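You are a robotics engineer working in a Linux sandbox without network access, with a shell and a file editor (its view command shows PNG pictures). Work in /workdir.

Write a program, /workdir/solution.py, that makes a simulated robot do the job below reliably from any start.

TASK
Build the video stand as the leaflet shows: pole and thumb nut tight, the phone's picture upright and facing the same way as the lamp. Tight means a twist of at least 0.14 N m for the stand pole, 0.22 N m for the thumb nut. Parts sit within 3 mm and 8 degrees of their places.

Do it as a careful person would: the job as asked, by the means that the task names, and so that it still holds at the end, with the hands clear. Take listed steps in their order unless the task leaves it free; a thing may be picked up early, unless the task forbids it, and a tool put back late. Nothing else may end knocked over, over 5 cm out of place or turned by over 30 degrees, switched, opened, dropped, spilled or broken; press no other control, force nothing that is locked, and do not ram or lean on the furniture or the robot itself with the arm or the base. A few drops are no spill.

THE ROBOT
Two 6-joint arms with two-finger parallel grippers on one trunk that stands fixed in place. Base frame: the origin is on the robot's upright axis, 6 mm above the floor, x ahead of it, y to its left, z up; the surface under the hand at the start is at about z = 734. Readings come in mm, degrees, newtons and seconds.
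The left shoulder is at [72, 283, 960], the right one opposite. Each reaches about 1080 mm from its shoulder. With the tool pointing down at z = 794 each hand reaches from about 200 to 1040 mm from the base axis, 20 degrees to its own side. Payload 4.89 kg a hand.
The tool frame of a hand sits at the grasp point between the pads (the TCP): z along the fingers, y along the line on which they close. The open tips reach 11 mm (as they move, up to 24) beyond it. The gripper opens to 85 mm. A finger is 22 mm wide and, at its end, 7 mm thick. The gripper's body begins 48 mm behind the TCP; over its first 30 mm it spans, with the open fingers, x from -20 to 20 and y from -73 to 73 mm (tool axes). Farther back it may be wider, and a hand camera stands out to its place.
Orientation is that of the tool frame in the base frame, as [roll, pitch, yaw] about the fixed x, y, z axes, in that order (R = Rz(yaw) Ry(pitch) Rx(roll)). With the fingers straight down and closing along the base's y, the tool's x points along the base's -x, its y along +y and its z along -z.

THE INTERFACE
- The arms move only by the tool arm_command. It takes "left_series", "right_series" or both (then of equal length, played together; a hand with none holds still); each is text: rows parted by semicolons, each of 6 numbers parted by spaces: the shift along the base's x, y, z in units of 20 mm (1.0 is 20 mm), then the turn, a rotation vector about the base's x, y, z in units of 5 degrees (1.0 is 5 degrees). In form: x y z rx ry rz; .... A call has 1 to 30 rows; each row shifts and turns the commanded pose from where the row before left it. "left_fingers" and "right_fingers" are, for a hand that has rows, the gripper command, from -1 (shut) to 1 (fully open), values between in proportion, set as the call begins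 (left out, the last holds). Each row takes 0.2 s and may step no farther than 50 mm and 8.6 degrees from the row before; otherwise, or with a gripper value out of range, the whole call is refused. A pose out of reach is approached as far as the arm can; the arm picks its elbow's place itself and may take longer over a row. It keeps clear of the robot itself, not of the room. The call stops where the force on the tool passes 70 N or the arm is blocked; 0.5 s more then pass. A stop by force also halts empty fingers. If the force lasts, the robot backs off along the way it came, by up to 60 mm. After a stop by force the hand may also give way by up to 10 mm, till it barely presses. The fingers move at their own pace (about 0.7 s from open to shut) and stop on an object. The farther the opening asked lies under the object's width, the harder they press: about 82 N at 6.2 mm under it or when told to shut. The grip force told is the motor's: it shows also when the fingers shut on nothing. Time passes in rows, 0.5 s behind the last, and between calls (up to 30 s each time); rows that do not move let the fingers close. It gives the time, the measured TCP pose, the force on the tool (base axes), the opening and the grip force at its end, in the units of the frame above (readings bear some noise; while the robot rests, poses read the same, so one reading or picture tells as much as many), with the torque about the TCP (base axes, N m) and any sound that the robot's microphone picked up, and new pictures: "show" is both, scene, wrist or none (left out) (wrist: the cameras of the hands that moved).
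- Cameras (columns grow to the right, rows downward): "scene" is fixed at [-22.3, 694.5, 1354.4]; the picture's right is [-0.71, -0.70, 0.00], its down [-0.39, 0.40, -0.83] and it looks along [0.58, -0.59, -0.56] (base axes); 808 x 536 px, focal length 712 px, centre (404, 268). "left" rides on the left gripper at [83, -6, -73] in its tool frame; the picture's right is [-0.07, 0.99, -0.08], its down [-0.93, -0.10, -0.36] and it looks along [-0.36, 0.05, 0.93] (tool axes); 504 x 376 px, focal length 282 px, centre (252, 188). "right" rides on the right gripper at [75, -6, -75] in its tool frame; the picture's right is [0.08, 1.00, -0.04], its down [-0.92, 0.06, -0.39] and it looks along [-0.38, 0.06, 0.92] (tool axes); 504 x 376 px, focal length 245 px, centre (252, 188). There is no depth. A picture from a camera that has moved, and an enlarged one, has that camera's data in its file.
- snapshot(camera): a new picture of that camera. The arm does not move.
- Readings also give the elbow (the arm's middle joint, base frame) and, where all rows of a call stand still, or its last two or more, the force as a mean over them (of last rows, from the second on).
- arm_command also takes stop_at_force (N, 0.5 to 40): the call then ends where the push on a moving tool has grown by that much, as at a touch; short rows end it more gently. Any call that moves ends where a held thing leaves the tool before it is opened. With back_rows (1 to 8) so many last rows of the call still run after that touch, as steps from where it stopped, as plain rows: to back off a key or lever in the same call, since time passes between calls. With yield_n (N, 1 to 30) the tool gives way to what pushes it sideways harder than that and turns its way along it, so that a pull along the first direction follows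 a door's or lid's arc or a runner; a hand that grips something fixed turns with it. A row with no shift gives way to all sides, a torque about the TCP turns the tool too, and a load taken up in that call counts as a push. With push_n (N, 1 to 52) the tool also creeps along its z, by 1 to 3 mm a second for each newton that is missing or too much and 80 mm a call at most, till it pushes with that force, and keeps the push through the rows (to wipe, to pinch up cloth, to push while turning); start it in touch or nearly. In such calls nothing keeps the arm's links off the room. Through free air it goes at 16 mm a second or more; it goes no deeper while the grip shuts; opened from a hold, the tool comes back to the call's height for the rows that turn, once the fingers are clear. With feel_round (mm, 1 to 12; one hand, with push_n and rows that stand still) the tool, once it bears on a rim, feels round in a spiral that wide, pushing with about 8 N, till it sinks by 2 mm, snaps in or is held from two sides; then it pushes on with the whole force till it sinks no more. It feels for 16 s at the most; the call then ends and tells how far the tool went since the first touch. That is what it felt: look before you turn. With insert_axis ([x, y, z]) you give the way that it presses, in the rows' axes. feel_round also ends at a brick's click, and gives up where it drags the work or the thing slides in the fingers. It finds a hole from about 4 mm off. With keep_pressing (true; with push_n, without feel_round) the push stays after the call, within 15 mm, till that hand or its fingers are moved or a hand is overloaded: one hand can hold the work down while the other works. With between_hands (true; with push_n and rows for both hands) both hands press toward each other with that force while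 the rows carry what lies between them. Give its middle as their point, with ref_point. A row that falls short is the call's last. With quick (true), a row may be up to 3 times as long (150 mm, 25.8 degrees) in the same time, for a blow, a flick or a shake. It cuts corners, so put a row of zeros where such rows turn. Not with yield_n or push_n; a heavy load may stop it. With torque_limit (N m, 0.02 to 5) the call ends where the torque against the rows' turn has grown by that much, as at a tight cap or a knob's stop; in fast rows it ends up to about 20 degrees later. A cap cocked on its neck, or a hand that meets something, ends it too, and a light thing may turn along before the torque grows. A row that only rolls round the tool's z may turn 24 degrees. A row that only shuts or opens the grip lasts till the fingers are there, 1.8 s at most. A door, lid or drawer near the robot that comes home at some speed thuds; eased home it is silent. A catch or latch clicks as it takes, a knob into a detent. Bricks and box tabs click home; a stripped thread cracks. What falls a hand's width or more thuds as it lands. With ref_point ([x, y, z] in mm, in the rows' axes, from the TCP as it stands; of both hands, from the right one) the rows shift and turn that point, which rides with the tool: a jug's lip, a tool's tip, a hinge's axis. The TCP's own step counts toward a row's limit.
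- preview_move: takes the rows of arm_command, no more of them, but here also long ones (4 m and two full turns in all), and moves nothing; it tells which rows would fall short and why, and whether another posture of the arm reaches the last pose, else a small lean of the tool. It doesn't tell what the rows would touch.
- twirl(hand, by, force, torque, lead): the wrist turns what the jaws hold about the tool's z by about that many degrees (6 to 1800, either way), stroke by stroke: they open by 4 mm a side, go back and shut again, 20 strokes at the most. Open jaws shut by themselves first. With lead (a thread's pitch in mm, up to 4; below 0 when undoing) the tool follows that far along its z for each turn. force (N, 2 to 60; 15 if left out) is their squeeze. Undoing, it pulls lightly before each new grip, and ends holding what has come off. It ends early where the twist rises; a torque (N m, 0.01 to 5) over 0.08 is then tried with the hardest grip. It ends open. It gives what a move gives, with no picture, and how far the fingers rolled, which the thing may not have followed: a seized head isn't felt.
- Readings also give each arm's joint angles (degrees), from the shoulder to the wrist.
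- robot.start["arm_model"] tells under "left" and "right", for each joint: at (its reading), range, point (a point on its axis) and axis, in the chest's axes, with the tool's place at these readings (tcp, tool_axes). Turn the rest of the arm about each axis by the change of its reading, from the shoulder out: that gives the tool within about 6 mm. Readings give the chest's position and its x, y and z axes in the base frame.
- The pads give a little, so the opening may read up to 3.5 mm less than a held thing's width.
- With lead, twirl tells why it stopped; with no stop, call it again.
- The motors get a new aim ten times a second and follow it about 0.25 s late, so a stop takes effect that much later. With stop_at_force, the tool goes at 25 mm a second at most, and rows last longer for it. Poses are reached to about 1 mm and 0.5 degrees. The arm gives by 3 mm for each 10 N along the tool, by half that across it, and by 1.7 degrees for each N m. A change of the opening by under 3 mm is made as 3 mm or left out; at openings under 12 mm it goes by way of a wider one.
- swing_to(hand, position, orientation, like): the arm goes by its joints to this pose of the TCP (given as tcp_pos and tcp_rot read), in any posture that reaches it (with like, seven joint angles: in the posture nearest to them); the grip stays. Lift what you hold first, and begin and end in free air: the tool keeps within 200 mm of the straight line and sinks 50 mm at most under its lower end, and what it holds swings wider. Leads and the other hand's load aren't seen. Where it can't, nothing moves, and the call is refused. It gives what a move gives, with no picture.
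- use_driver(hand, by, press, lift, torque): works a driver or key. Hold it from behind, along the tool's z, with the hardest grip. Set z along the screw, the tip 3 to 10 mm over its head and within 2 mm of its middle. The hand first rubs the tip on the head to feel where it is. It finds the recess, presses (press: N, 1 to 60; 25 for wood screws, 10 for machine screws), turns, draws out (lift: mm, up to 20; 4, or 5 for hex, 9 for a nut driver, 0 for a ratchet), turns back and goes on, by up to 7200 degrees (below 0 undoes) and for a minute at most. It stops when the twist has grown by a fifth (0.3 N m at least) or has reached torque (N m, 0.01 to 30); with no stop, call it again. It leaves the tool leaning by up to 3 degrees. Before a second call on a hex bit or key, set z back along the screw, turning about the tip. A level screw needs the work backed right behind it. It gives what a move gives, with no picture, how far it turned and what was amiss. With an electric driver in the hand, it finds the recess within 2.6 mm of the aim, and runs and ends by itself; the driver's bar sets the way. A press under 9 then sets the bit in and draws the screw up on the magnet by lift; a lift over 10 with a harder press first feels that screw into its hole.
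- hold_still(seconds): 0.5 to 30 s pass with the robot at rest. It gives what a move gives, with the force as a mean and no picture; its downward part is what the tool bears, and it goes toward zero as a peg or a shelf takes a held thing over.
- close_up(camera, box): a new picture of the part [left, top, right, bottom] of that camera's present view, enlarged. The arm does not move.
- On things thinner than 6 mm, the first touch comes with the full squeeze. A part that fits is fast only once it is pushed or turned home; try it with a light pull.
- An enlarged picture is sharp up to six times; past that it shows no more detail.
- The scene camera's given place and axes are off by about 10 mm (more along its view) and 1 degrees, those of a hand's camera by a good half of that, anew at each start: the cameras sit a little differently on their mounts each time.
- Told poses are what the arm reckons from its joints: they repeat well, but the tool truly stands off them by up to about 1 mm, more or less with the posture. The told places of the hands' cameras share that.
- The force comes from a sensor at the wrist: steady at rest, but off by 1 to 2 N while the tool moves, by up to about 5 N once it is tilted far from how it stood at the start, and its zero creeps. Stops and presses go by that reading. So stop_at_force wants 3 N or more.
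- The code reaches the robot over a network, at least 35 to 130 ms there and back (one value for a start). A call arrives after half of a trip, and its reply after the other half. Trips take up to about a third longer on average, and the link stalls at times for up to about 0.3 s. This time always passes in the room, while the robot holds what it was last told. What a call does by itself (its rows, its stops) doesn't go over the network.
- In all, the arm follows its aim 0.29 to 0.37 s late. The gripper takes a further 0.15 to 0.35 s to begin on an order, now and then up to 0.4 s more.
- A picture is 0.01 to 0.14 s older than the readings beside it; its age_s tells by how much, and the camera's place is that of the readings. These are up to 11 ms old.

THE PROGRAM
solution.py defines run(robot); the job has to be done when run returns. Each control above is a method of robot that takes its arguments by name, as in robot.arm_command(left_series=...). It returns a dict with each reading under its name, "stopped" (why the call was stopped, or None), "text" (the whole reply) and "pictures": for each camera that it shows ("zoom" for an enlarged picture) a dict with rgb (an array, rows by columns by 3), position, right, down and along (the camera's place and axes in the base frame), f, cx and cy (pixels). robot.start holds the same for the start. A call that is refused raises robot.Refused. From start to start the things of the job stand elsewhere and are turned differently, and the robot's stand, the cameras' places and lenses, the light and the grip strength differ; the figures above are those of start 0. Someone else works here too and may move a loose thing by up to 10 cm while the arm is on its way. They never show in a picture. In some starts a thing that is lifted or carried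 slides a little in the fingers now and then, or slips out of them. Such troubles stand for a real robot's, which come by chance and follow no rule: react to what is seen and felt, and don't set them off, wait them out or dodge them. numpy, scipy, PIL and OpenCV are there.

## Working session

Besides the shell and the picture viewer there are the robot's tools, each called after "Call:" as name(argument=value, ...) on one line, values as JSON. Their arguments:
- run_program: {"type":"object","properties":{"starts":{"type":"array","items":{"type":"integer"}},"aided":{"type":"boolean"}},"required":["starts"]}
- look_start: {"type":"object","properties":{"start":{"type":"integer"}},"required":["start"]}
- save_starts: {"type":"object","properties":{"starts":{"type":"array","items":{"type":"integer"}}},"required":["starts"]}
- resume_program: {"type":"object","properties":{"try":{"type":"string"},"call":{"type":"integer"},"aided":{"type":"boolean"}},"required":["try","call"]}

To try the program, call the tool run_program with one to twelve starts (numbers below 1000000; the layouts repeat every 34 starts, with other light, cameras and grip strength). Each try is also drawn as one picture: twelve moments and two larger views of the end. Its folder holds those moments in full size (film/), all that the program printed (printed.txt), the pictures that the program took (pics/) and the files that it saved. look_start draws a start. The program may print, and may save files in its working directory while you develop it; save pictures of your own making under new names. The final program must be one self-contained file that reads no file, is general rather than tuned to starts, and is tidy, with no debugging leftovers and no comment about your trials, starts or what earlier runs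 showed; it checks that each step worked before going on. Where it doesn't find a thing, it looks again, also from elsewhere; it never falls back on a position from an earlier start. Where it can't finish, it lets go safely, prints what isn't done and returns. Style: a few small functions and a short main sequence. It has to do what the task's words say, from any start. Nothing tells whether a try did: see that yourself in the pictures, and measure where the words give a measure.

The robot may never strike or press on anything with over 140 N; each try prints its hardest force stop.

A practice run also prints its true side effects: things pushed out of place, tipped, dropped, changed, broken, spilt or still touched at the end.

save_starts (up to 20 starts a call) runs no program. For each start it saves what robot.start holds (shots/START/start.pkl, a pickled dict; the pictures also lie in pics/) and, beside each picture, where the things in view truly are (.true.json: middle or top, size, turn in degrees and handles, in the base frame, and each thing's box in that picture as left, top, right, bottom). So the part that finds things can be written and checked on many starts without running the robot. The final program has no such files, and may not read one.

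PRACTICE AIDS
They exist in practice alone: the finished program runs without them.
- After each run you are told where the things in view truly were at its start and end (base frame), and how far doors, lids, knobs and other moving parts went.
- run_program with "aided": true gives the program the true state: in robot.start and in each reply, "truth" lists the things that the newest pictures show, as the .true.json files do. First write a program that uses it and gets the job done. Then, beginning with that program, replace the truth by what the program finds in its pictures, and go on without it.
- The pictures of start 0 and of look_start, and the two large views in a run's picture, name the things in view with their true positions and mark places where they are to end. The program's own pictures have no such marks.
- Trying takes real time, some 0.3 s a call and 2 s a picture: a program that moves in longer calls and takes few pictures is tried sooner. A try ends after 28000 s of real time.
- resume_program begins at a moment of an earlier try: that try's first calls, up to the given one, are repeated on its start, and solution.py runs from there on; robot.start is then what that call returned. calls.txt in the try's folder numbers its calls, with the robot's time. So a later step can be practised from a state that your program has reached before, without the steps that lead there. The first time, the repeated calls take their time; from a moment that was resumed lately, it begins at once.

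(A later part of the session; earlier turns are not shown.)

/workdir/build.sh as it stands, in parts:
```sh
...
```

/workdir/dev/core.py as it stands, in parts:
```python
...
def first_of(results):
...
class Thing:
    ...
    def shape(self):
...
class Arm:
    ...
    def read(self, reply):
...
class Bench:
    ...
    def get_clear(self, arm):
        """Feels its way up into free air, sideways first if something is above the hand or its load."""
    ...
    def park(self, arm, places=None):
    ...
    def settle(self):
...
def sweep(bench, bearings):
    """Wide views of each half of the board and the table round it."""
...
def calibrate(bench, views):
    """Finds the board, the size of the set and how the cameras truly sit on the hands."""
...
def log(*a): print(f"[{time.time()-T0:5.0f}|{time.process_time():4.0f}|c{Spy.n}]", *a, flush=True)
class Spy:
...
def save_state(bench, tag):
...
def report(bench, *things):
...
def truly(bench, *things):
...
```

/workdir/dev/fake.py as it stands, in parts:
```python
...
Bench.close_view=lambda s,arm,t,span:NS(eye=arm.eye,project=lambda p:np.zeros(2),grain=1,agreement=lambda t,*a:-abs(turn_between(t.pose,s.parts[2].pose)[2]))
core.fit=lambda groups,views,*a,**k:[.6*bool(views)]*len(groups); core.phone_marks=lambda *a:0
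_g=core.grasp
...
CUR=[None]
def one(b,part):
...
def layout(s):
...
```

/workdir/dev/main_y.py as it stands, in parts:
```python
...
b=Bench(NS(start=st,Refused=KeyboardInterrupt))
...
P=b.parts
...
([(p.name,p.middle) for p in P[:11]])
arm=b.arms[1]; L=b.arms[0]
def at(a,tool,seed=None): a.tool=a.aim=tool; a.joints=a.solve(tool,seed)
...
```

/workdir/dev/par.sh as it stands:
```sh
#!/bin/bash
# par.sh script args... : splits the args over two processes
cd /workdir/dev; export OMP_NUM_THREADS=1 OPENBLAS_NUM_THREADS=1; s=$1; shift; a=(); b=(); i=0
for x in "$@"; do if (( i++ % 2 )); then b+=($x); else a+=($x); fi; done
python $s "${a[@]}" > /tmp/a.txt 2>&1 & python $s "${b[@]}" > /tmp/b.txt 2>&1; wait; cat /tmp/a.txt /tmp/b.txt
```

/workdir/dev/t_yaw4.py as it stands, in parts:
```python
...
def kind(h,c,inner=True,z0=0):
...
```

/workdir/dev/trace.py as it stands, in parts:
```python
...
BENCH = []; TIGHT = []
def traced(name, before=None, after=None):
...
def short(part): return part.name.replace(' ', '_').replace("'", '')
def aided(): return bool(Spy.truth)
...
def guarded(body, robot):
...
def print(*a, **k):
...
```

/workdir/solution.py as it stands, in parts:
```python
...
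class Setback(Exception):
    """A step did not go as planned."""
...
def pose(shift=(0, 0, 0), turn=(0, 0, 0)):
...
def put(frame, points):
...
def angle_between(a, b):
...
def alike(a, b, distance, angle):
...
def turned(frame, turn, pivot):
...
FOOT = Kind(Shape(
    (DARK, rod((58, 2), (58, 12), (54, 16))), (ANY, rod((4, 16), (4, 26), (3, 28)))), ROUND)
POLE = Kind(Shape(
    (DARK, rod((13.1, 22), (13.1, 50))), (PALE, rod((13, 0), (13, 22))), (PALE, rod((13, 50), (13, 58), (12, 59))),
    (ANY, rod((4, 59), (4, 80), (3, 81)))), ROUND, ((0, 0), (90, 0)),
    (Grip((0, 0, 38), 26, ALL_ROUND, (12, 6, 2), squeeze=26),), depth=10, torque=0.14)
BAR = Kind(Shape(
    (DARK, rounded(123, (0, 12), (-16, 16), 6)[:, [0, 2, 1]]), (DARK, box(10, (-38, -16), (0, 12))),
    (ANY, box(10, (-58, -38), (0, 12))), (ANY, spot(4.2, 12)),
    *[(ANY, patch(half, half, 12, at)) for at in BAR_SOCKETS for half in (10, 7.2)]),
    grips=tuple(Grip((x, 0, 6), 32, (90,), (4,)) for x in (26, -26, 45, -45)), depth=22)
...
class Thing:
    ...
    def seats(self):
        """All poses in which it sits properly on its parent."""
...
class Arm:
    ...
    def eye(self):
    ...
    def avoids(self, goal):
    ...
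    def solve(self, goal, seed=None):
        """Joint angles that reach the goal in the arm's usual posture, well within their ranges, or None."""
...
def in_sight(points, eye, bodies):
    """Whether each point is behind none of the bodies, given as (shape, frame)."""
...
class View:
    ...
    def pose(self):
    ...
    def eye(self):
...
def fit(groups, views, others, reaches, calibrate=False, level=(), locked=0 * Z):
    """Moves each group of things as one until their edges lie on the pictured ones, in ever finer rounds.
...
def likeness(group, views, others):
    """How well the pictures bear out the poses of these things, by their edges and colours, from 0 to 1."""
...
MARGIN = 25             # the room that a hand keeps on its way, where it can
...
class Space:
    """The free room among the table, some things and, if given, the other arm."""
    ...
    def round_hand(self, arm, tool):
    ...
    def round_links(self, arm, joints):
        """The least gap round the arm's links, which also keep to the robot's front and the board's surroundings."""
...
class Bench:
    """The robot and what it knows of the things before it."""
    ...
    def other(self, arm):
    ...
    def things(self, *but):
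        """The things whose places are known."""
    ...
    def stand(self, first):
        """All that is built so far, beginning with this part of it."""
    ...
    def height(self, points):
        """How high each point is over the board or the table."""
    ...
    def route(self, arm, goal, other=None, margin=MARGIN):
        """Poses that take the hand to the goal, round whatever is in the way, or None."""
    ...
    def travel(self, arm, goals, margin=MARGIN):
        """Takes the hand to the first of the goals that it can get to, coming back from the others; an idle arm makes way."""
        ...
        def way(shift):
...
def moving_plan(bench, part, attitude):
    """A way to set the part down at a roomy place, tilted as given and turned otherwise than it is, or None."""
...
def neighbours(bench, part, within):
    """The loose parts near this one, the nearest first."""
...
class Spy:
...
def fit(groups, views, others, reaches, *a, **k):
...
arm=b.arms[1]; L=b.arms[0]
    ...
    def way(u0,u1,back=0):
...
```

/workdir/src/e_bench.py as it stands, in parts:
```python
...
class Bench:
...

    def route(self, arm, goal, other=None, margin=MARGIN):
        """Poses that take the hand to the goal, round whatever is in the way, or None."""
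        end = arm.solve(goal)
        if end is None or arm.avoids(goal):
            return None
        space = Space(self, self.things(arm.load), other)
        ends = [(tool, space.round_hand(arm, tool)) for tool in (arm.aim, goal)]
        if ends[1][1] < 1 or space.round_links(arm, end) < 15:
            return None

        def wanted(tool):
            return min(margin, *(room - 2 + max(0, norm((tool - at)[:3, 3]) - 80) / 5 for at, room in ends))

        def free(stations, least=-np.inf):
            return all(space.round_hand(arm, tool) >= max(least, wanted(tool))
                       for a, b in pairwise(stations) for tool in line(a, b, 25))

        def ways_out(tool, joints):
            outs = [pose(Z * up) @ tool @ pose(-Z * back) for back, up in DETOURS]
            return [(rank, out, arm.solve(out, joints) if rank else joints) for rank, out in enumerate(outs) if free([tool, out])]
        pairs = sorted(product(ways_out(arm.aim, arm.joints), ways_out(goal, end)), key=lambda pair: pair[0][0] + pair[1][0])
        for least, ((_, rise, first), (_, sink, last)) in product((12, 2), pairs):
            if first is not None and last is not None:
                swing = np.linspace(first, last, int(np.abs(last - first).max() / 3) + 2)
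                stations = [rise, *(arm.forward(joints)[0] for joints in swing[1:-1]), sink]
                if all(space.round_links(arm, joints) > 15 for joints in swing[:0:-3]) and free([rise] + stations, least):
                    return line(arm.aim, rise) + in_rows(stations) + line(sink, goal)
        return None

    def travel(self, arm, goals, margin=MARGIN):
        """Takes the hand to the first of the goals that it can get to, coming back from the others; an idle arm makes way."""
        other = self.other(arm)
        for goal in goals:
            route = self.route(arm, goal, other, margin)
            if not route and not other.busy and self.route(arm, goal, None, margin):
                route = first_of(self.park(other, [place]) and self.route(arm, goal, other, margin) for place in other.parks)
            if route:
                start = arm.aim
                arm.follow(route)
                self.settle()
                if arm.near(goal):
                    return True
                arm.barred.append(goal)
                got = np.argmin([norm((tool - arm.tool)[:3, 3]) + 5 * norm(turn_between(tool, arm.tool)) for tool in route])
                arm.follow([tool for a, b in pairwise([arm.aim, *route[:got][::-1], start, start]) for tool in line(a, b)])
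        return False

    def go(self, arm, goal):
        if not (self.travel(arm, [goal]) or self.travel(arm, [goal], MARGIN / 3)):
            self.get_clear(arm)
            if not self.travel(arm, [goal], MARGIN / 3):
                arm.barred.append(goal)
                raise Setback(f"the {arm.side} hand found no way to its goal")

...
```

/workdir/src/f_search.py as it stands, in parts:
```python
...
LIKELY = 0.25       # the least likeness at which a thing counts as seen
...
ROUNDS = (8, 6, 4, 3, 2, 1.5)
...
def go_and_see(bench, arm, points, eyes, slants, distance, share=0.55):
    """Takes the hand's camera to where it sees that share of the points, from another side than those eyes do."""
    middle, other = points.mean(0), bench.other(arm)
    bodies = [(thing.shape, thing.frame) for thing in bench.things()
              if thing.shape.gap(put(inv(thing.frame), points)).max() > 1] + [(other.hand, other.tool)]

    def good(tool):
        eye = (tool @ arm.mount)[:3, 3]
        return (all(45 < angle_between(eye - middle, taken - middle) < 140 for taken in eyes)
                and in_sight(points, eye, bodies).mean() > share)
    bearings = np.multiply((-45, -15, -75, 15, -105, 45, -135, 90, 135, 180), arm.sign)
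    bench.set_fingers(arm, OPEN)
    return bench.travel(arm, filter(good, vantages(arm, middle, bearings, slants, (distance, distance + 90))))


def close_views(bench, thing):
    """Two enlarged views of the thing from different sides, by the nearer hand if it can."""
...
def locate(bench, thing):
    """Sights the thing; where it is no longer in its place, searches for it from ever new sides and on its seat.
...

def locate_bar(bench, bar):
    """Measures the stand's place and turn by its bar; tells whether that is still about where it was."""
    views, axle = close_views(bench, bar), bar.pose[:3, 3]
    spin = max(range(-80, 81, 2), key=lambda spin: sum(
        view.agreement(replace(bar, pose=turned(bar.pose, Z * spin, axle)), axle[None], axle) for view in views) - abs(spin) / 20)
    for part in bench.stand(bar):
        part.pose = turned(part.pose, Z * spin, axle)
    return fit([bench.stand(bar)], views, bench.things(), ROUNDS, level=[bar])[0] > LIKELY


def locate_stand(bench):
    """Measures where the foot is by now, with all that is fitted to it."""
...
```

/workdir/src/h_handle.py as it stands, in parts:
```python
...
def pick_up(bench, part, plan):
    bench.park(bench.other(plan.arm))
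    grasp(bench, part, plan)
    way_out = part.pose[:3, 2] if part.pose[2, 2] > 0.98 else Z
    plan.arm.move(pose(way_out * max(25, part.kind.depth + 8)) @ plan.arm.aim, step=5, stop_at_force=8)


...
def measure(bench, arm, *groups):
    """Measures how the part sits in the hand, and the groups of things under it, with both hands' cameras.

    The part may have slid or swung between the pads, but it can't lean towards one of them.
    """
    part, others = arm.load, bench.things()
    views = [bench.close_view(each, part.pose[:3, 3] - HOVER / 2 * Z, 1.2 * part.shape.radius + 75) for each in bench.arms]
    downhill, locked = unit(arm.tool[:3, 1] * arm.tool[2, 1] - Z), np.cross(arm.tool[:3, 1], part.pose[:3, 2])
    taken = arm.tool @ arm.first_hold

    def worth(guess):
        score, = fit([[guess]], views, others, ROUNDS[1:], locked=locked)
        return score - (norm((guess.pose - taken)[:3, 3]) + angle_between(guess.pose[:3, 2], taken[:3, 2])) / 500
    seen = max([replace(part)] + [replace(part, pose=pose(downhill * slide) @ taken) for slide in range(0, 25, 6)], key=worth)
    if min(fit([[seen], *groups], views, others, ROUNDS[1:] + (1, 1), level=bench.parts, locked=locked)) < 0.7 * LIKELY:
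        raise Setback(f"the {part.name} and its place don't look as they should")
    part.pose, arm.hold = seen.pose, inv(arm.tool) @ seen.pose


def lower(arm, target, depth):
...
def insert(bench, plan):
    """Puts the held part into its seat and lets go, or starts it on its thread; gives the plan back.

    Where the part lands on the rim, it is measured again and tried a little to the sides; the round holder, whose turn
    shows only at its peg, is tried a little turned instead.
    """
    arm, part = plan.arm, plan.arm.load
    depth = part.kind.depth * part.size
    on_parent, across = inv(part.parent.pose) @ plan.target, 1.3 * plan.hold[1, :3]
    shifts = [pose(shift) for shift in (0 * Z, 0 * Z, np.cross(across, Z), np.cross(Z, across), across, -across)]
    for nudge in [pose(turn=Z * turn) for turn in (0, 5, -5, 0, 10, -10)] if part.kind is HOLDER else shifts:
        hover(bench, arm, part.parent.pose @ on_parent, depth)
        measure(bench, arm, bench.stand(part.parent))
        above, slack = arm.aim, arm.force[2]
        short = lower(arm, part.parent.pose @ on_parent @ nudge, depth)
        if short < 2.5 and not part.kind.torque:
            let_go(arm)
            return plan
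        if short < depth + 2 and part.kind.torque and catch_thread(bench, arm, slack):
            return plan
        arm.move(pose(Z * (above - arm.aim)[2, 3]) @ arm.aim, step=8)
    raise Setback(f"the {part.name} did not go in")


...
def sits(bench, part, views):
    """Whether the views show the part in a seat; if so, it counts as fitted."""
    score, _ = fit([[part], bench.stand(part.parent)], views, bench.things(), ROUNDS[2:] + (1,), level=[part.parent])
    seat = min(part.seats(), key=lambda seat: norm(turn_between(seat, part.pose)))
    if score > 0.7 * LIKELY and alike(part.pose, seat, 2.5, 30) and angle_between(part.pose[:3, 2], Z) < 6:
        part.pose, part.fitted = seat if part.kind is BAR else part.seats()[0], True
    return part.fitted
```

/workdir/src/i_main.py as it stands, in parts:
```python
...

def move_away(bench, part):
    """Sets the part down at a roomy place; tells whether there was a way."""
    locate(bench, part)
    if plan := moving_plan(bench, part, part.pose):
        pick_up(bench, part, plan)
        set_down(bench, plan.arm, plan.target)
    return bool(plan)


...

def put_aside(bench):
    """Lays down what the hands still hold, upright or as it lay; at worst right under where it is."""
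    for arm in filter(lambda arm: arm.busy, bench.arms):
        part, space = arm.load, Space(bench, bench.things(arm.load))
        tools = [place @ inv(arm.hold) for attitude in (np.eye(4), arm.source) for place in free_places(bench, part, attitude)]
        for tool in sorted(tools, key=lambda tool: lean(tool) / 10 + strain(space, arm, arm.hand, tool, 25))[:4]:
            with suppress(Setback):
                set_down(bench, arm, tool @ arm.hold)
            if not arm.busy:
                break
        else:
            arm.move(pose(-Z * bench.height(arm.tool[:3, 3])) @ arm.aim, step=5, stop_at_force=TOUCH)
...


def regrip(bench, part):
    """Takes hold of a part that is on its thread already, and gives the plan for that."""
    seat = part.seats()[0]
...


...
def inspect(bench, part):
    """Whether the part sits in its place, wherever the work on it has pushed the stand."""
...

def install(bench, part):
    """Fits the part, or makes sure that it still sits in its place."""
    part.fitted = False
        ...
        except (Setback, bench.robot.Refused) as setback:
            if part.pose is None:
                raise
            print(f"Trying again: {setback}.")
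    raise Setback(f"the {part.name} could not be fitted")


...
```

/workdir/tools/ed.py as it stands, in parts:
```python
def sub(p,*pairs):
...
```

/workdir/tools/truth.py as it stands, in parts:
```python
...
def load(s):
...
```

```bash
cd /workdir && cp dev/final_v1.py solution.py; cp -r src /tmp/src_before_mend; cat tools/ed.py; python - <<'E'
import sys; sys.path.insert(0,'tools')
from ed import sub
sub('src/f_search.py',
('''    middle, other = points.mean(0), bench.other(arm)
''','''    middle, other = points.mean(0), bench.other(arm)
    space = Space(bench, bench.things(), other)
'''),
('''                and in_sight(points, eye, bodies).mean() > share)
''','''                and in_sight(points, eye, bodies).mean() > share and space.round_hand(arm, tool) > 0.6 * MARGIN)
'''),
('''def locate_bar(bench, bar):
''','''def locate_tower(bench, tower):
    """Finds which way parts that are plugged into one another lean; the lowest comes first."""
    for part in tower:
        part.pose, part.fitted = part.seats()[0], False
    views, pivot = close_views(bench, tower[len(tower) // 2]), tower[0].pose[:3, 3]
    tilts = [put(pose(turn=Z * bearing), X * angle) for angle in (6, 14, 22) for bearing in range(0, 360, 30)]
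    guessed = [[replace(part, pose=turned(part.pose, tilt, pivot)) for part in tower] for tilt in tilts]
    for part, seen in zip(tower, max(guessed, key=lambda group: fit([group], views, bench.things(*tower) + group, ROUNDS))):
        part.pose = seen.pose


def locate_bar(bench, bar):
'''))
sub('src/h_handle.py',
('''    way_out = part.pose[:3, 2] if part.pose[2, 2] > 0.98 else Z
''','''    on_stand = bench.height(part.pose[:3, 3]) > 50
    way_out = part.pose[:3, 2] if angle_between(part.pose[:3, 2], Z) < (35 if on_stand else 11.5) else Z
'''),
('''    The part may have slid or swung between the pads, but it can't lean towards one of them.
''','''    The part may have slid or swung between the pads, but it can't lean towards one of them. Gives the views.
'''),
('''    part.pose, arm.hold = seen.pose, inv(arm.tool) @ seen.pose
''','''    part.pose, arm.hold = seen.pose, inv(arm.tool) @ seen.pose
    return views
'''),
('''        measure(bench, arm, bench.stand(part.parent))
''','''        views = measure(bench, arm, bench.stand(part.parent))
        if not part.kind.torque and 0 < likeness([part.parent], views, bench.things()) < LIKELY / 2:
            raise Setback(f"the {part.parent.name} is no longer where it was")
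'''),
('''    if score > 0.7 * LIKELY and alike(part.pose, seat, 2.5, 30) and angle_between(part.pose[:3, 2], Z) < 6:
        part.pose, part.fitted = seat if part.kind is BAR else part.seats()[0], True
''','''    part.fitted = score > 0.7 * LIKELY and alike(part.pose, seat, 2.5, 30) and angle_between(part.pose[:3, 2], Z) < 6
    if part.fitted:
        part.pose = seat if part.kind is BAR else part.seats()[0]
'''))
sub('src/i_main.py',
('''def move_away(bench, part):
    """Sets the part down at a roomy place; tells whether there was a way."""
    locate(bench, part)
    if plan := moving_plan(bench, part, part.pose):
''','''def move_away(bench, part, upright=False):
    """Sets the part down at a roomy place; tells whether there was a way."""
    locate(bench, part)
    if plan := moving_plan(bench, part, np.eye(4) if upright else part.pose):
'''),
('''    """Takes hold of a part that is on its thread already, and gives the plan for that."""''',
 '''    """Takes hold of a part that is partly in its seat already, and gives the plan for that."""'''),
('''def install(bench, part):
''','''def lowest_askew(bench, part):
    """The lowest of the parts that have left their seats, from this one down to the bar, or None."""
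    if part.kind in (FOOT, POLE, BAR) or inspect(bench, part):
        return None
    return lowest_askew(bench, part.parent) or part


def mend(bench, top):
    """Makes sure that the part still sits in its place; what has been knocked askew is taken apart and fitted anew."""
    built = [part for part in bench.parts if part.fitted]
    if lowest := lowest_askew(bench, top):
        print(f"The {lowest.name} has left its place.")
        tower = [lowest]
        for part in built:
            tower += [part] if part.parent in tower else []
        locate_tower(bench, tower)
        for part in tower[:0:-1]:
            move_away(bench, part, upright=True)
        for part in tower:
            install(bench, part)


def install(bench, part):
'''),
('''            put_aside(bench)
            locate_stand(bench)
''','''            if any(arm.busy for arm in bench.arms):
                put_aside(bench)
                mend(bench, part.parent)
            locate_stand(bench)
'''))
E
```

```text
def sub(p,*pairs):
    s=open(p).read()
    for a,b in pairs:
        assert a in s,(p,a); s=s.replace(a,b)
    open(p,'w').write(s)
def between(p,a,b,new):
    s=open(p).read(); i=s.index(a); j=s.index(b,i) if b else len(s)
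    open(p,'w').write(s[:i]+new+s[j:])
```

```bash
cd /workdir && python - <<'E'
import sys; sys.path.insert(0,'tools')
from ed import sub
sub('src/i_main.py',
('''def mend(bench, top):
''','''def take_down(bench, part):
    for _ in range(3):
        with suppress(Setback):
            put_aside(bench)
            if move_away(bench, part, upright=True):
                return
    raise Setback(f"the {part.name} can't be taken off")


def mend(bench, top):
'''),
('''            move_away(bench, part, upright=True)
        for part in tower:
''','''            take_down(bench, part)
        for part in tower:
'''),
('''            if part.pose is None:
                raise
''','''            if part.pose is None or not part.parent.fitted:
                raise
'''))
s=open('dev/main_y.py').read()
s=s[:s.index('arm=b.arms[1]')]+'''
P[11].pose=pose((587,-69,749),Z*54)@pose(turn=X*90)@pose(-P[11].shape.middle*k)
def body(robot):
    b.robot=robot; BENCH.append(b); now=dict(robot.start); robot.start=st
    for a in b.arms: a.robot=robot; a.aim=None
    b.settle()
    b.get_clear(b.arms[1])
    calibrate(b, sweep(b,(0,90,180,-90))); log('k',b.board.size)
    for p in P[11:]+P[10:]: install(b,p)
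    for a in 2*b.arms: b.park(a)
def run(robot): guarded(body, Spy(robot))
'''
open('dev/main_z.py','w').write(s)
sub('dev/fake.py',('core.phone_marks=lambda *a:0','core.phone_marks=lambda *a:0; core.likeness=lambda *a:.5'))
E
cat >> dev/trace.py <<'E'
traced('locate_tower', lambda b, t: save_state(b, 'tower'), lambda r, b, t: aided() and report(b, *t))
traced('take_down', lambda b, p: (EVENTS.append(f'c{Spy.n} take_down'), save_state(b, 'down_' + short(p))), lambda r, b, p: aided() and truly(b, p, p.parent, p.parent.parent))
E
./build.sh dev trace main_z; (cd /tmp && rm -rf old && mkdir old); (dev/par.sh fake.py $(seq 0 31) 33 > /tmp/fake_new.txt 2>&1 &) ; sleep 1
```

```text
(no output)
```

Call:
resume_program(try="041_start115290", call=742, aided=true)

```text
start 115290: the program ran to its end; ended at 2239 s after 446 calls; force stops 0; side effects: none; picture: runs/057_start115290/film.png
truly, at the start (base frame, mm): stand foot middle [510.0, -173.0, 756.0], turned -19.0 degrees; cross bar middle [433.0, -63.0, 749.0], turned 69.0 degrees; riser middle [453.0, 269.0, 751.0], turned -15.0 degrees; riser middle [488.0, -368.0, 762.0], turned -87.0 degrees; phone cradle middle [537.0, 116.0, 758.0], turned 81.0 degrees; demo phone middle [525.0, -342.0, 773.0], turned 80.0 degrees; video lamp middle [711.0, 1.0, 760.0], turned 17.0 degrees; amber diffuser middle [376.0, -242.0, 770.0], turned -102.0 degrees; lamp battery middle [346.0, 1.0, 759.0], turned -167.0 degrees; microphone holder middle [313.0, -350.0, 760.0], turned -73.0 degrees; microphone middle [560.0, 30.0, 774.0], turned 80.0 degrees; windscreen middle [343.0, -452.0, 749.0]; stand pole middle [364.0, 176.0, 745.0], turned -100.0 degrees; thumb nut middle [492.0, 146.0, 751.0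], turned -34.0 degrees; beige work board middle [497.0, -97.0, 744.0], turned -99.0 degrees; video stand leaflet middle [860.0, -98.0, 864.0], turned -93.0 degrees
truly, at the end (base frame, mm): stand foot middle [511.0, -172.0, 756.0], turned -22.0 degrees; cross bar middle [494.0, -162.0, 822.0], turned -121.0 degrees; riser middle [563.0, -87.0, 836.0], turned -31.0 degrees; riser middle [460.0, -258.0, 836.0], turned -121.0 degrees; phone cradle middle [473.0, -149.0, 832.0], turned 59.0 degrees; demo phone middle [473.0, -149.0, 864.0], turned -121.0 degrees; video lamp middle [567.0, -89.0, 872.0], turned -121.0 degrees; amber diffuser middle [556.0, -83.0, 886.0], turned 59.0 degrees; lamp battery middle [575.0, -94.0, 886.0], turned -121.0 degrees; microphone holder middle [460.0, -258.0, 860.0], turned -29.0 degrees; microphone middle [461.0, -259.0, 891.0], turned 6.0 degrees; windscreen middle [461.0, -259.0, 915.0]; stand pole middle [511.0, -172.0, 799.0], turned 74.0 degrees; thumb nut middle [511.0, -172.0, 835.0], turned 115.0 degrees; beige work board middle [497.0, -97.0, 744.0], turned -99.0 degrees; video stand leaflet middle [860.0, -98.0, 864.0], turned -93.0 degrees
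ion.py", line 2040, in body
    for p in P[11:]+P[10:]: install(b,p)
                            ~~~~~~~^^^^^
  File "solution.py", line 1926, in g
    if before: before(*a, **k)
               ~~~~~~^^^^^^^^^
  File "solution.py", line 1934, in <lambda>
    traced('install', lambda b, p: (log('=====', p.name), save_state(b, short(p) + '_again' * p.fitted)))
                                                                                   ~~~~~~~~~^~~~~~~~~~
TypeError: can't multiply sequence by non-int of type 'numpy.bool'
------------------------------------------------------------------------------------------------------------------------------------------------------------------------------------------------------------------------------------------------------------------------------------------------------------------------------------------------------------------------------------------------------------------------------------------------------------------------------------------------------------------------------------------------------------------------------------------------------------------------------------------------------------------------------------------------------------------------------------------------------------------------------------------------------------------------------------------------------------------------------------------------------------------------------------------------------------------------------------------------------------------------------------------------------------------------------------------------------------------------------------------------------------------------------------------------------------------------------------------------------------------------------------------------------------------------------------------------------------------------------------------------------------------------------------------------------------------------------------------------------------------------------------------------------------------------------------------------------------------------------------------------------------------------------------------------------------------------------------------------------------------------------------------------------------------------------------------------------------------------
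[  982|  70|c446] VERDICT OK | yaw 0 yaw 0 turns [-22.0, 74.0, 115.0] were []
EVENTS CRASH c123 the microphone is no longer where it was. c176 take_down c205 take_down
```

```bash
cd /workdir && cp dev/final_v1.py solution.py; sed -i "s/'_again' \* p.fitted/'_again' * bool(p.fitted)/" dev/trace.py; grep -v "fit worth\|fit <lambda>\|^---\|STATE" runs/057_start115290/printed.txt | cut -c1-200 | sed -n 12,75p; cat /tmp/fake_new.txt | cut -c1-400
```

```text
The lamp battery is in its place.
[  152|  11|c93] ===== windscreen
[  162|  11|c100]    fit locate_bar cross bar 0.39 moved [-0.   0.3 -0.3] [0.  0.  0.2]
[  172|  12|c106]    sight windscreen 2 views [0.6 0.2 0.1 0.  0. ]
[  177|  13|c107] grasp windscreen right cost 2.0 w 31.4 lean 15/15 err [0.6 0.2 0.1 0.  0. ]
[  182|  14|c111]    fit grasp windscreen 0.55 moved [-0.7  0.2  1.3] [ 0. -0. -1.]
[  189|  14|c116]    held d [-0.2 -0.5  0.4] F [-0.8, 0.4, 0.4] M [-0.05, -0.11, 0.04] open 27.1 0.6
[  239|  14|c123]    fit measure windscreen 0.84 moved [ 0.1  0.  -0. ] [ 0.  -0.6 -1.1] microphone 0.25 moved [ 0.5  0.2 -0.5] [-0.  -0.   0.1]
Trying again: the microphone is no longer where it was.
[  240|  15|c123] set_down windscreen [423.  -84.6 742.7] tilt 0
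[  319|  17|c130]    fit measure windscreen 0.81 moved [ 0.  -0.1  0. ] [-0.3  0.  -0.1]
[  356|  17|c135]    lowered -3.5 d [-0.4  0.6 -3.5] F [-0.1, -0.7, -0.4] M [0.09, -0.03, 0.03] open 27.1 0.6
[  374|  18|c145]    fit locate_bar cross bar 0.38 moved [-0.4 -0.1  0.5] [ 0.   0.  -0.1]
[  382|  18|c151]    fit sits microphone 0.07 moved [ 2.3  1.5 -0.1] [ 0.8 -4.3 -0.8] microphone holder 0.26 moved [0.1 0.1 0.1] [ 0.  -0.  -0.1]
[  390|  19|c157]    fit locate_bar cross bar 0.44 moved [-0.5  0.  -0.1] [0.  0.  0.1]
[  397|  20|c163]    fit sits microphone holder 0.03 moved [ 3.3  3.4 -0.1] [ 7.2 -7.3 -0.4] microphone's riser 0.31 moved [ 0.1 -0.   0.5] [ 0.   0.  -0.1]
[  404|  21|c169]    fit locate_bar cross bar 0.49 moved [-0.3  0.1 -0.5] [0.  0.  0.1]
The microphone's riser has left its place.
[  424|  27|c176]    err microphone's riser [ 0.9 -0.2  1.3  0.   3.3] tilt 17.3 [819.0, 861.0]
[  424|  27|c176]    err microphone holder [ 0.8  0.1  0.1  0.  -1.7] tilt 17.3 [845.0, 885.0]
[  424|  27|c176]    err microphone [-1.4 -1.1  1.6  0.  -4.7] tilt 17.3 [860.0, 927.0]
[  430|  28|c182]    sight microphone 2 views [-0.5  0.5  1.7  0.  -0.4]
[  435|  29|c183] grasp microphone right cost 0.9 w 19.0 lean 22/0 err [-0.5  0.5  1.7  0.  -0.4]
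[  440|  29|c187]    fit grasp microphone 0.65 moved [ 0.2 -0.1  1. ] [-0.  -0.  -0.3]
[  448|  29|c192]    held d [ 0.   0.3 -0. ] F [-0.5, 0.0, -0.6] M [-0.03, -0.08, 0.06] open 18.8 42.6
[  453|  29|c193] set_down microphone [494.6  -0.  741.7] tilt 0
[  465|  30|c199]    fit measure microphone 0.61 moved [-0.1  0.  -0. ] [-0.   0.1  0.5]
[  473|  30|c202]    lowered 2.0 d [ 0.1 -0.   2. ] F [0.2, 0.0, 0.9] M [0.01, -0.04, 0.04] open 18.8 42.8
[  476|  30|c205]    TRUE ophone [495.0, 0.0, 774.0] y11.0 t0 [743.0, 805.0]; holder [465.0, -251.0, 865.0] y-31.0 t12 [845.0, 884.0];  riser [462.0, -256.0, 841.0] y-121.0 t12 [820.0, 861.0];
[  484|  31|c212]    sight microphone holder 2 views [0.7 0.1 0.1 0.  0.2]
[  494|  36|c213] grasp microphone holder right cost 2.1 w 26.6 lean 12/0 err [0.7 0.1 0.1 0.  0.2]
[  499|  36|c217]    fit grasp microphone holder 0.63 moved [-0.2  0.   0.4] [ 0.  -0.   0.1]
[  507|  36|c222]    held d [-0.4 -0.5 -0. ] F [-0.3, -1.3, -0.4] M [0.16, -0.04, 0.02] open 25.9 41.4
[  511|  36|c223] set_down microphone holder [553.9   9.5 742.7] tilt 0
[  527|  37|c229]    fit measure microphone holder 0.60 moved [ 0. -0. -0.] [ 0.   0.  -1.3]
[  539|  37|c234]    lowered 0.7 d [0.5 0.1 0.7] F [0.6, -1.0, 0.4] M [0.14, 0.04, 0.04] open 25.9 41.7
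[  544|  37|c237]    TRUE holder [554.0, 9.0, 760.0] y-89.0 t0 [743.0, 776.0];  riser [460.0, -258.0, 836.0] y-121.0 t0 [817.0, 855.0]; ss bar [494.0, -162.0, 822.0] y-121.0 t0 [816.0, 828.0];
[  544|  37|c237] ===== microphone's riser
[  553|  38|c244]    fit locate_bar cross bar 0.52 moved [0.3 0.  0. ] [0. 0. 0.]
[  563|  42|c250]    sight microphone's riser 2 views [ 0.9 -0.3  0.5  0.3  0.1]
[  563|  42|c250]    fit sits microphone's riser 0.57 moved [-0.  0. -0.] [0.  0.1 0.1] cross bar 0.52 moved [ 0.  -0.2  0.4] [0. 0. 0.]
The microphone's riser is in its place.
[  563|  42|c250] ===== microphone holder
[  572|  43|c256]    fit locate_bar cross bar 0.53 moved [-0.2  0.3 -0.5] [ 0.  0. -0.]
[  579|  44|c262]    sight microphone holder 2 views [ 0.3  0.3  0.2 -0.8  0. ]
[  585|  45|c263] grasp microphone holder right cost 1.5 w 26.6 lean 0/0 err [ 0.3  0.3  0.2 -0.8  0. ]
[  592|  46|c267]    fit grasp microphone holder 0.59 moved [-0.   0.5 -0.4] [0. 0. 0.]
[  599|  46|c271]    held d [-0.7 -0.3  0.5] F [-0.2, -0.6, 2.1] M [0.05, 0.03, 0.03] open 26.4 42.3
[  616|  47|c278]    fit measure microphone holder 0.57 moved [-0. -0. -0.] [-0.   0.  -2.9] microphone's riser 0.47 moved [-0.5 -0.4  1. ] [-0.   0.  -0.2]
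[  628|  47|c281]    lowered -0.8 d [-0.  -0.1 -0.8] F [0.6, -0.2, 0.9] M [0.07, 0.02, 0.05] open 26.4 41.7
[  633|  47|c285]    fit sits microphone holder 0.58 moved [-0.1  0.2  0.4] [-0.   0.1 -0.8] microphone's riser 0.41 moved [-0.1  0.2  0.3] [-0.   0.  -0.1]
The microphone holder is in its place.
[  633|  47|c285] ===== microphone
[  641|  48|c292]    fit locate_bar cross bar 0.53 moved [ 0.4  0.3 -1.1] [0.  0.  0.2]
[  661|  50|c302]    sight microphone 2 views [0.2 0.2 0.6 0.  0. ]
[  664|  51|c303] grasp microphone right cost 0.3 w 19.0 lean 0/0 err [0.2 0.2 0.6 0.  0. ]
[  668|  51|c307]    fit grasp microphone 0.65 moved [-0.4  0.2 -0. ] [-0.  -0.   1.7]
[  676|  51|c313]    held d [-0.   0.3 -0.3] F [-0.2, -0.8, 0.3] M [0.09, -0.02, 0.05] open 18.8 42.5
[  690|  52|c320]    fit measure microphone 0.55 moved [ 0.1 -0.  -0. ] [ 0.  -0.  -1.3] microphone holder 0.44 moved [-0.4 -0.1  0.4] [ 0.   0.  -0.1]
[  708|  52|c325]    lowered -0.2 d [ 0.  -0.8 -0.2] F [0.4, -0.9, 0.9] M [0.12, 0.03, 0.04] open 18.8 42.8
[  712|  52|c329]    fit sits microphone 0.65 moved [0.2 0.1 0.1] [-0.2 -0.1  2.3] microphone holder 0.42 moved [ 0.1 -0.2 -0.1] [0.  0.  0.1]
The microphone is in its place.
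[  720|  53|c336]    fit locate_bar cross bar 0.54 moved [ 0.4  0.5 -0.7] [ 0.  0. -0.]
[  733|  54|c343]    sight windscreen 2 views [ 0.3 -0.2  0.4  0.   0. ]
0: d pole r10.7 30/60 DOWN NOWATCH l0.2 0/0 10s; o lamp RELAY r19.3 3/45 l1.2 45/0; ophone r12.4 51/45; | faults 4
2:  riser l1.5 0/0 DOWN l7.8 45/45; o lamp l1.6 19/19 DOWN RELAY l0.2 4/67 r1.4 68/0; | faults 0
4:  riser l1.9 0/0 DOWN l8.3 45/45; ophone !! Trying again: no grip on the microphone is within reach. !! Trying again: no grip on the microphone is within reach. !! Trying again: no grip on the microphone is within reach. !! Trying again: no grip on the microphone is within reach. !! Trying again: no grip on the microphone is within reach. !! Trying again: no grip on the microphone is within reac
6: d pole l8.6 45/45 !! Trying again: the left hand found no way to its goal. l9.2 30/60 !! Trying again: the left hand found no way to its goal. r9.3 45/45 DOWN r0.2 0/0 19s; | faults 0
8: d pole l0.2 0/0 DOWN l7.8 30/60 DOWN l0.5 0/0 9s; mb nut l4.2 14/15 DOWN l1.9 0/0 11s; | faults 4
10: | faults 0
12: | faults 0
14: ffuser l3.9 3/0 DOWN l2.5 0/0; | faults 0
16:  riser l7.7 60/30 !! Trying again: the left hand found no way to its goal. l7.8 45/45; cradle RELAY l1.8 0/45 r4.6 45/0; | faults 0
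18: | faults 0
20: d pole l6.8 60/30 !! Trying again: the left hand found no way to its goal. l7.0 45/45 DOWN l0.0 0/0 12s; | faults 1
22: | faults 0
24: holder r7.8 30/60 DOWN r1.3 0/0; | faults 0
26: ffuser r3.2 3/0 !! Trying again: the right hand found no way to its goal. l3.3 3/0; | faults 0
28: d pole l6.0 15/15 DOWN l7.1 45/45 DOWN r0.4 0/0;  riser l1.0 0/0 DOWN l8.2 45/45; | faults 0
Traceback (most recent call last):
  File "<string>", line 1, in <module>
    from t5 import *;b=loaded(30)[0];save_state(b,'tmp30');os.rename('state_tmp30.pkl','/workdir/dev/rec/state30.pkl')
    ^^^^^^^^^^^^^^^^
ModuleNotFoundError: No module named 't5'
Traceback (most recent call last):
  File "/workdir/dev/fake.py", line 67, in <module>
    b=layout(s); ROWS[0]=FAULT[0]=0; print(s,end=': ')
  File "/workdir/dev/fake.py", line 63, in layout
    return load_state(NS(Refused=KeyboardInterrupt),f)
  File "/workdir/dev/core.py", line 1897, in load_state
    d = pickle.load(open(path, 'rb')); robot.start = d['start']; bench = Bench(robot); Spy.n = d['call']
                    ~~~~^^^^^^^^^^^^
FileNotFoundError: [Errno 2] No such file or directory: '/workdir/dev/rec/state30.pkl'
1: cradle l2.9 0/0 !! Trying again: the left hand found no way to its goal. l3.1 15/15; ffuser r3.1 3/0 DOWN l2.7 0/0; | faults 0
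3: d pole l9.0 43/60 DOWN l0.4 0/0 9s; o lamp RELAY l1.9 18/44 r1.0 44/0; | faults 0
5: d pole l14.1 33/60 DOWN r0.4 0/0; | faults 0
7: | faults 0
9: d pole l7.9 21/21 DOWN l7.0 45/45 DOWN l0.3 0/0; ss bar l0.7 0/0(riser) DOWN r1.2 0/0; | faults 0
11: mb nut l1.8 0/0 !! Trying again: the left hand found no way to its goal. r2.2 0/0 14s; | faults 0
13: ss bar r0.3 0/0(riser) DOWN l2.1 0/0;  riser r1.3 0/0 !! Trying again: the right hand found no way to its goal. r1.3 0/0 16s; attery r13.3 45/45; | faults 0
15: d pole l1.1 0/0 DOWN l6.9 45/45 DOWN l0.1 0/0 10s; | faults 0
17: d pole l0.2 0/0 DOWN l8.1 30/60 DOWN l0.0 0/0; | faults 0
19: d pole l1.5 0/0 DOWN l6.9 45/45 DOWN l0.3 0/0 14s; | faults 0
21: cradle RELAY r11.7 38/45 l4.1 45/0; | faults 0
23: | faults 0
25: d pole l1.8 16/16 DOWN l12.1 46/60 DOWN l0.1 0/0 10s; ss bar l0.4 0/0(creen) DOWN l0.7 0/0; | faults 0
27: | faults 0
Traceback (most recent call last):
  File "<string>", line 1, in <module>
    from t5 import *;b=loaded(29)[0];save_state(b,'tmp29');os.rename('state_tmp29.pkl','/workdir/dev/rec/state29.pkl')
    ^^^^^^^^^^^^^^^^
ModuleNotFoundError: No module named 't5'
Traceback (most recent call last):
  File "/workdir/dev/fake.py", line 67, in <module>
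    b=layout(s); ROWS[0]=FAULT[0]=0; print(s,end=': ')
  File "/workdir/dev/fake.py", line 63, in layout
    return load_state(NS(Refused=KeyboardInterrupt),f)
  File "/workdir/dev/core.py", line 1897, in load_state
    d = pickle.load(open(path, 'rb')); robot.start = d['start']; bench = Bench(robot); Spy.n = d['call']
                    ~~~~^^^^^^^^^^^^
FileNotFoundError: [Errno 2] No such file or directory: '/workdir/dev/rec/state29.pkl'
```

```bash
cd /workdir; mv src src_new && cp -r /tmp/src_before_mend src && ./build.sh; rm -r src; mv src_new src; cp dev/final_v1.py solution.py; timeout 560 dev/par.sh fake.py $(seq 0 28) > /tmp/fake_old.txt 2>&1; diff <(grep -E '^[0-9]+:' /tmp/fake_old.txt | sed -E 's/ [0-9]+s;/;/g' | sort -n) <(grep -E '^[0-9]+:' /tmp/fake_new.txt | sed -E 's/ [0-9]+s;/;/g' | sort -n) | cut -c1-300; grep '^4:' /tmp/fake_old.txt | cut -c1-200
```

```text
1,2c1,2
< 0: o lamp RELAY r19.3 3/45 l1.2 45/0; ophone r12.4 51/45; | faults 4
< 1: ffuser r3.1 3/0 DOWN l2.7 0/0; | faults 0
---
> 0: d pole r10.7 30/60 DOWN NOWATCH l0.2 0/0; o lamp RELAY r19.3 3/45 l1.2 45/0; ophone r12.4 51/45; | faults 4
> 1: cradle l2.9 0/0 !! Trying again: the left hand found no way to its goal. l3.1 15/15; ffuser r3.1 3/0 DOWN l2.7 0/0; | faults 0
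4c4
< 3: o lamp RELAY l1.9 18/44 r1.0 44/0; | faults 0
---
> 3: d pole l9.0 43/60 DOWN l0.4 0/0; o lamp RELAY l1.9 18/44 r1.0 44/0; | faults 0
7c7
< 6: | faults 0
---
> 6: d pole l8.6 45/45 !! Trying again: the left hand found no way to its goal. l9.2 30/60 !! Trying again: the left hand found no way to its goal. r9.3 45/45 DOWN r0.2 0/0; | faults 0
9c9
< 8: d pole l0.2 0/0 DOWN l7.8 30/60 DOWN l0.5 0/0; mb nut l4.2 14/15 DOWN l1.9 0/0; | faults 0
---
> 8: d pole l0.2 0/0 DOWN l7.8 30/60 DOWN l0.5 0/0; mb nut l4.2 14/15 DOWN l1.9 0/0; | faults 4
11,12c11,12
< 10: d pole l9.2 30/60 DOWN l0.4 0/0; | faults 0
< 11: | faults 0
---
> 10: | faults 0
> 11: mb nut l1.8 0/0 !! Trying again: the left hand found no way to its goal. r2.2 0/0; | faults 0
14c14
< 13: ss bar r0.3 0/0(riser) DOWN l2.1 0/0; attery r13.3 45/45; | faults 0
---
> 13: ss bar r0.3 0/0(riser) DOWN l2.1 0/0;  riser r1.3 0/0 !! Trying again: the right hand found no way to its goal. r1.3 0/0; attery r13.3 45/45; | faults 0
27c27
< 26: | faults 0
---
> 26: ffuser r3.2 3/0 !! Trying again: the right hand found no way to its goal. l3.3 3/0; | faults 0
4:  riser l1.9 0/0 DOWN l8.3 45/45; ophone !! Trying again: no grip on the microphone is within reach. !! Trying again: no grip on the microphone is within reach. !! Trying again: no grip on the micro
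```

```bash
cd /workdir && ./build.sh; cp dev/final_v1.py solution.py; cat > dev/t_nw2.py <<'E'
from fake import *
import fake
_go=Bench.go
def why(b,arm,goal,other):
    end=arm.solve(goal); sp=Space(b,b.things(arm.load),other)
    if end is None: return 'noIK'
    return 'avoid %s rooms %.1f %.1f links %.0f %.0f'%(arm.avoids(goal),sp.round_hand(arm,arm.aim),sp.round_hand(arm,goal),sp.round_links(arm,arm.joints),sp.round_links(arm,end)), end, bool(b.route(arm,goal,other))
def go(b,arm,goal):
    if not b.travel(arm,[goal]):
        o=b.other(arm)
        print('\n  STUCK',CUR[0].name,arm.side,'busy',arm.busy,o.busy,'at',arm.tool[:3,3],arm.joints,'goal',goal[:3,3],'\n    with',why(b,arm,goal,o),'without',why(b,arm,goal,None),'\n    other',o.tool[:3,3],o.joints,[why(b,o,p,arm)[::2] for p in o.parks])
        _go(b,arm,goal)
Bench.go=go
for s in sys.argv[1:]:
    b=layout(s); print('\n',s,end=': ')
    for part in b.parts[1:]:
        if part.pose is not None: one(b,part)
E
timeout 500 dev/par.sh t_nw2.py 1 6 11 13 26 16 20 | cut -c1-420; cd dev; python -c "
from fake import *
b=layout(4); p=b.parts[9]; print(p.middle,p.pose[:3,2],[(t.name,t.middle) for t in neighbours(b,p,40)])
j=json.load(open('/workdir/shots/4/pics/000_scene.true.json')); j=j if isinstance(j,list) else j['things']; print([t for t in j if t['name']=='microphone'])"; ls -d ../runs/*_start4 ../runs/*_start38
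```

```text
 1: 
  STUCK phone cradle left busy False False at [681.5 132.5 888.9] [ 21.5  32.2   0.   93.6 136.4 112.8  64.3] goal [741.3 188.1 813.2] 
    with ('avoid False rooms 38.4 22.7 links 21 -16', array([  8.1,  41.8,   0. ,  82.5, 124.4,  90. ,   6.4]), False) without ('avoid False rooms 38.4 22.7 links 103 114', array([  8.1,  41.8,   0. ,  82.5, 124.4,  90. ,   6.4]), True) 
    other [417.3  64.4 943.9] [ 62.1  38.7   0.   83.8  74.8 157.4 -40. ] [('avoid False rooms 21.1 99.0 links 21 90', False), ('avoid False rooms 21.1 99.0 links 21 88', False), ('avoid False rooms 21.1 99.0 links 21 126', False)]

 11: 
  STUCK thumb nut left busy False False at [576.5 111.1 901.2] [  15.4   32.5    0.    81.1   89.4   83.6 -166. ] goal [486.   84.1 795.4] 
    with ('avoid False rooms 26.5 -32.0 links 111 -51', array([ 23.9,  25.3,   0. , 116.2, 141.5,  90. ,  25.3]), False) without ('avoid False rooms 58.4 27.4 links 111 99', array([ 23.9,  25.3,   0. , 116.2, 141.5,  90. ,  25.3]), True) 
    other [506.5  52.1 901.4] [  54.1   49.8    0.   103.5  206.3  154.5 -145.8] [('avoid False rooms 31.2 99.0 links 40 90', False), ('avoid False rooms 31.2 99.0 links 40 88', False), ('avoid False rooms 31.2 99.0 links 40 126', False)]

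 26: 
  STUCK amber diffuser right busy False False at [ 540.8 -115.6  874.1] [  15.8   29.9    0.    89.7   95.4   83.4 -165.6] goal [ 482.1 -108.1  849.2] 
    with ('avoid False rooms 31.9 -22.0 links 106 17', array([ 21. ,  18.1,   0. , 115. , 130.2,  88.6, -61.1]), False) without ('avoid False rooms 39.2 26.6 links 111 105', array([ 21. ,  18.1,   0. , 115. , 130.2,  88.6, -61.1]), True) 
    other [475.9 -33.6 913.7] [  55.6   46.     0.   109.4  206.6  155.6 -143.7] [('avoid False rooms 43.6 99.0 links 46 90', False), ('avoid False rooms 43.6 99.0 links 46 88', False), ('avoid False rooms 43.6 99.0 links 46 126', False)]

 20: 
  STUCK stand pole left busy False False at [485.8 566.5 843.3] [ -43.6   16.2    0.   117.1  111.5   77.2 -151.1] goal [492.7 537.1 775.5] 
    with ('avoid False rooms 82.7 9.6 links 36 15', array([-35.8,  45. ,   0. ,  90. ,  75.2,  84.3,   3.3]), False) without ('avoid False rooms 82.7 9.6 links 36 15', array([-35.8,  45. ,   0. ,  90. ,  75.2,  84.3,   3.3]), False) 
    other [ 330. -340. 1180.] [-11.9 -32.8   0.  107.3  74.5  90.  -11.9] [('avoid False rooms 99.0 99.0 links 90 90', True), ('avoid False rooms 99.0 99.0 links 90 88', True), ('avoid False rooms 99.0 99.0 links 90 55', True)]

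 6: 
  STUCK stand pole left busy False False at [725.7  30.1 864. ] [ 27.1  53.6   0.   52.5  94.  112.1 119.5] goal [708.4  35.9 803. ] 
    with ('avoid False rooms 64.0 12.6 links 49 -8', array([ 32.3,  61. ,   0. ,  52.1,  90.5, 130. , -57.1]), False) without ('avoid False rooms 90.0 12.6 links 91 77', array([ 32.3,  61. ,   0. ,  52.1,  90.5, 130. , -57.1]), True) 
    other [570.4 -11.2 867.8] [ 33.7  29.2   0.  105.  151.3 108.5  45.9] [('avoid False rooms 43.0 99.0 links 49 91', False), ('avoid False rooms 43.0 99.0 links 49 89', False), ('avoid False rooms 43.0 99.0 links 49 126', False)]

  STUCK stand pole left busy False False at [725.7  30.1 864. ] [ 27.1  53.6   0.   52.5  94.  112.1 119.5] goal [710.2  49.6 808.7] 
    with ('avoid False rooms 64.0 11.2 links 49 -10', array([ 28.1,  53.5,   0. ,  63.1, 105.2, 118. , -66.8]), False) without ('avoid False rooms 90.0 11.2 links 91 89', array([ 28.1,  53.5,   0. ,  63.1, 105.2, 118. , -66.8]), True) 
    other [570.4 -11.2 867.8] [ 33.7  29.2   0.  105.  151.3 108.5  45.9] [('avoid False rooms 43.0 99.0 links 49 91', False), ('avoid False rooms 43.0 99.0 links 49 89', False), ('avoid False rooms 43.0 99.0 links 49 126', False)]

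 13: 
  STUCK lamp's riser right busy False False at [520.5 -58.3 954.2] [ 25.6  18.3   0.   95.8 109.4  91.6 160.7] goal [491.4 -93.1 835.4] 
    with ('avoid False rooms 76.1 4.6 links 47 -49', array([ 22.8,  20.7,   0. , 114.9, 135.6,  90. ,  87.3]), False) without ('avoid False rooms 99.0 19.7 links 102 102', array([ 22.8,  20.7,   0. , 114.9, 135.6,  90. ,  87.3]), True) 
    other [ 414.2 -117.   928.6] [ 64.4  46.1   0.   72.2  67.5 155.7 -36.6] [('avoid False rooms 52.5 99.0 links 47 90', False), ('avoid False rooms 52.5 99.0 links 47 88', False), ('avoid False rooms 52.5 99.0 links 47 126', False)]

 16: 
  STUCK lamp's riser left busy False False at [318.7 399.3 837.2] [ -7.3  -4.4   0.  144.3 124.  109.5 130.5] goal [288.4 489.3 785.2] 
    with ('avoid False rooms 45.4 19.8 links 116 1', array([-70.4,  20.7,   0. , 138.1,  99.8,  76.2,   8.2]), False) without ('avoid False rooms 45.4 19.8 links 116 1', array([-70.4,  20.7,   0. , 138.1,  99.8,  76.2,   8.2]), False) 
    other [ 330. -340. 1180.] [-11.9 -32.8   0.  107.4  74.6  89.9 -11.9] [('avoid False rooms 99.0 99.0 links 90 90', True), ('avoid False rooms 99.0 99.0 links 90 88', True), ('avoid False rooms 99.0 99.0 links 90 68', True)]
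[616.7 308.2 752.1] [ 0.3 -1.  -0. ] [('phone cradle', array([609.6, 344. , 765. ]))]
[{'name': 'microphone', 'centre': [626.0, -189.0, 793.0], 'size': [20.0, 20.0, 64.0], 'yaw': 140.0, 'tilt': 0, 'foot_top_z': [761.0, 825.0], 'box': [597, 368, 625, 418]}]
../runs/011_start4
../runs/023_start4ls: cannot access '../runs/*_start38': No such file or directory
```

```bash
cd /workdir && python - <<'E'
import sys; sys.path.insert(0,'tools')
from ed import sub
sub('src/f_search.py',
('''    space = Space(bench, bench.things(), other)
    bodies''','''    bodies'''),
(''' > share and space.round_hand(arm, tool) > 0.6 * MARGIN)''',''' > share)'''))
sub('src/e_bench.py',
('''    def route(self, arm, goal, other=None, margin=MARGIN):
        """Poses that take the hand to the goal, round whatever is in the way, or None."""
''','''    def route(self, arm, goal, other=None, margin=MARGIN, at_goal=1):
        """Poses that take the hand round whatever is in the way to the goal, if it has so much room there, or None."""
'''),
('''        if ends[1][1] < 1 or''','''        if ends[1][1] < at_goal or'''),
('''    def travel(self, arm, goals, margin=MARGIN):''','''    def travel(self, arm, goals, margin=MARGIN, at_goal=0.6 * MARGIN):'''),
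('''            route = self.route(arm, goal, other, margin)
            if not route and not other.busy and self.route(arm, goal, None, margin):
                route = first_of(self.park(other, [place]) and self.route(arm, goal, other, margin) for place in other.parks)
''','''            route_past = partial(self.route, arm, goal, margin=margin, at_goal=at_goal)
            route = route_past(other)
            if not route and not other.busy and route_past(None):
                route = first_of(self.park(other, [place]) and route_past(other) for place in other.parks)
'''),
('''        if not (self.travel(arm, [goal]) or self.travel(arm, [goal], MARGIN / 3)):
            self.get_clear(arm)
            if not self.travel(arm, [goal], MARGIN / 3):
''','''        arrives = partial(self.travel, arm, [goal], at_goal=1)
        if not (arrives(MARGIN) or arrives(MARGIN / 3) or self.park(arm) and arrives(MARGIN)):
            self.get_clear(arm)
            if not arrives(MARGIN / 3):
'''))
sub('dev/t_nw2.py',('if not b.travel(arm,[goal]):','if not b.travel(arm,[goal],at_goal=1):'))
E
grep -n "travel(\|route(" src/*.py; for s in 29 30 31 33; do f=$(ls -t runs/0[23]*_start$s/state_survey.pkl 2>/dev/null | head -1); [ -n "$f" ] && cp $f dev/rec/state$s.pkl; done; ls runs/023_start4/state_survey.pkl; ls dev/rec | tr '\n' ' '
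```

```text
src/e_bench.py:81:    def route(self, arm, goal, other=None, margin=MARGIN, at_goal=1):
src/e_bench.py:110:    def travel(self, arm, goals, margin=MARGIN, at_goal=0.6 * MARGIN):
src/e_bench.py:160:        route = first_of(self.route(arm, place, self.other(arm)) for place in places or arm.parks)
src/f_search.py:16:            bench.travel(arm, vantages(arm, target, (0,), (5, 15), (560, 500, 450)))
src/f_search.py:36:            if bench.travel(arm, vantages(arm, target, (bearing,), (27, 18, 9), (distance, distance + 50))):
src/f_search.py:134:    return bench.travel(arm, filter(good, vantages(arm, middle, bearings, slants, (distance, distance + 90))))
runs/023_start4/state_survey.pkl
rec0.pkl rec1.pkl rec10.pkl rec16.pkl rec2.pkl rec21.pkl rec24.pkl rec3.pkl rec33.pkl rec4.pkl rec8.pkl rec9.pkl state0.pkl state1.pkl state10.pkl state11.pkl state12.pkl state13.pkl state14.pkl state15.pkl state16.pkl state17.pkl state18.pkl state19.pkl state2.pkl state20.pkl state21.pkl state22.pkl state23.pkl state24.pkl state25.pkl state26.pkl state27.pkl state28.pkl state29.pkl state3.pkl state30.pkl state31.pkl state33.pkl state4.pkl state5.pkl state6.pkl state7.pkl state8.pkl state9.pkl 
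```

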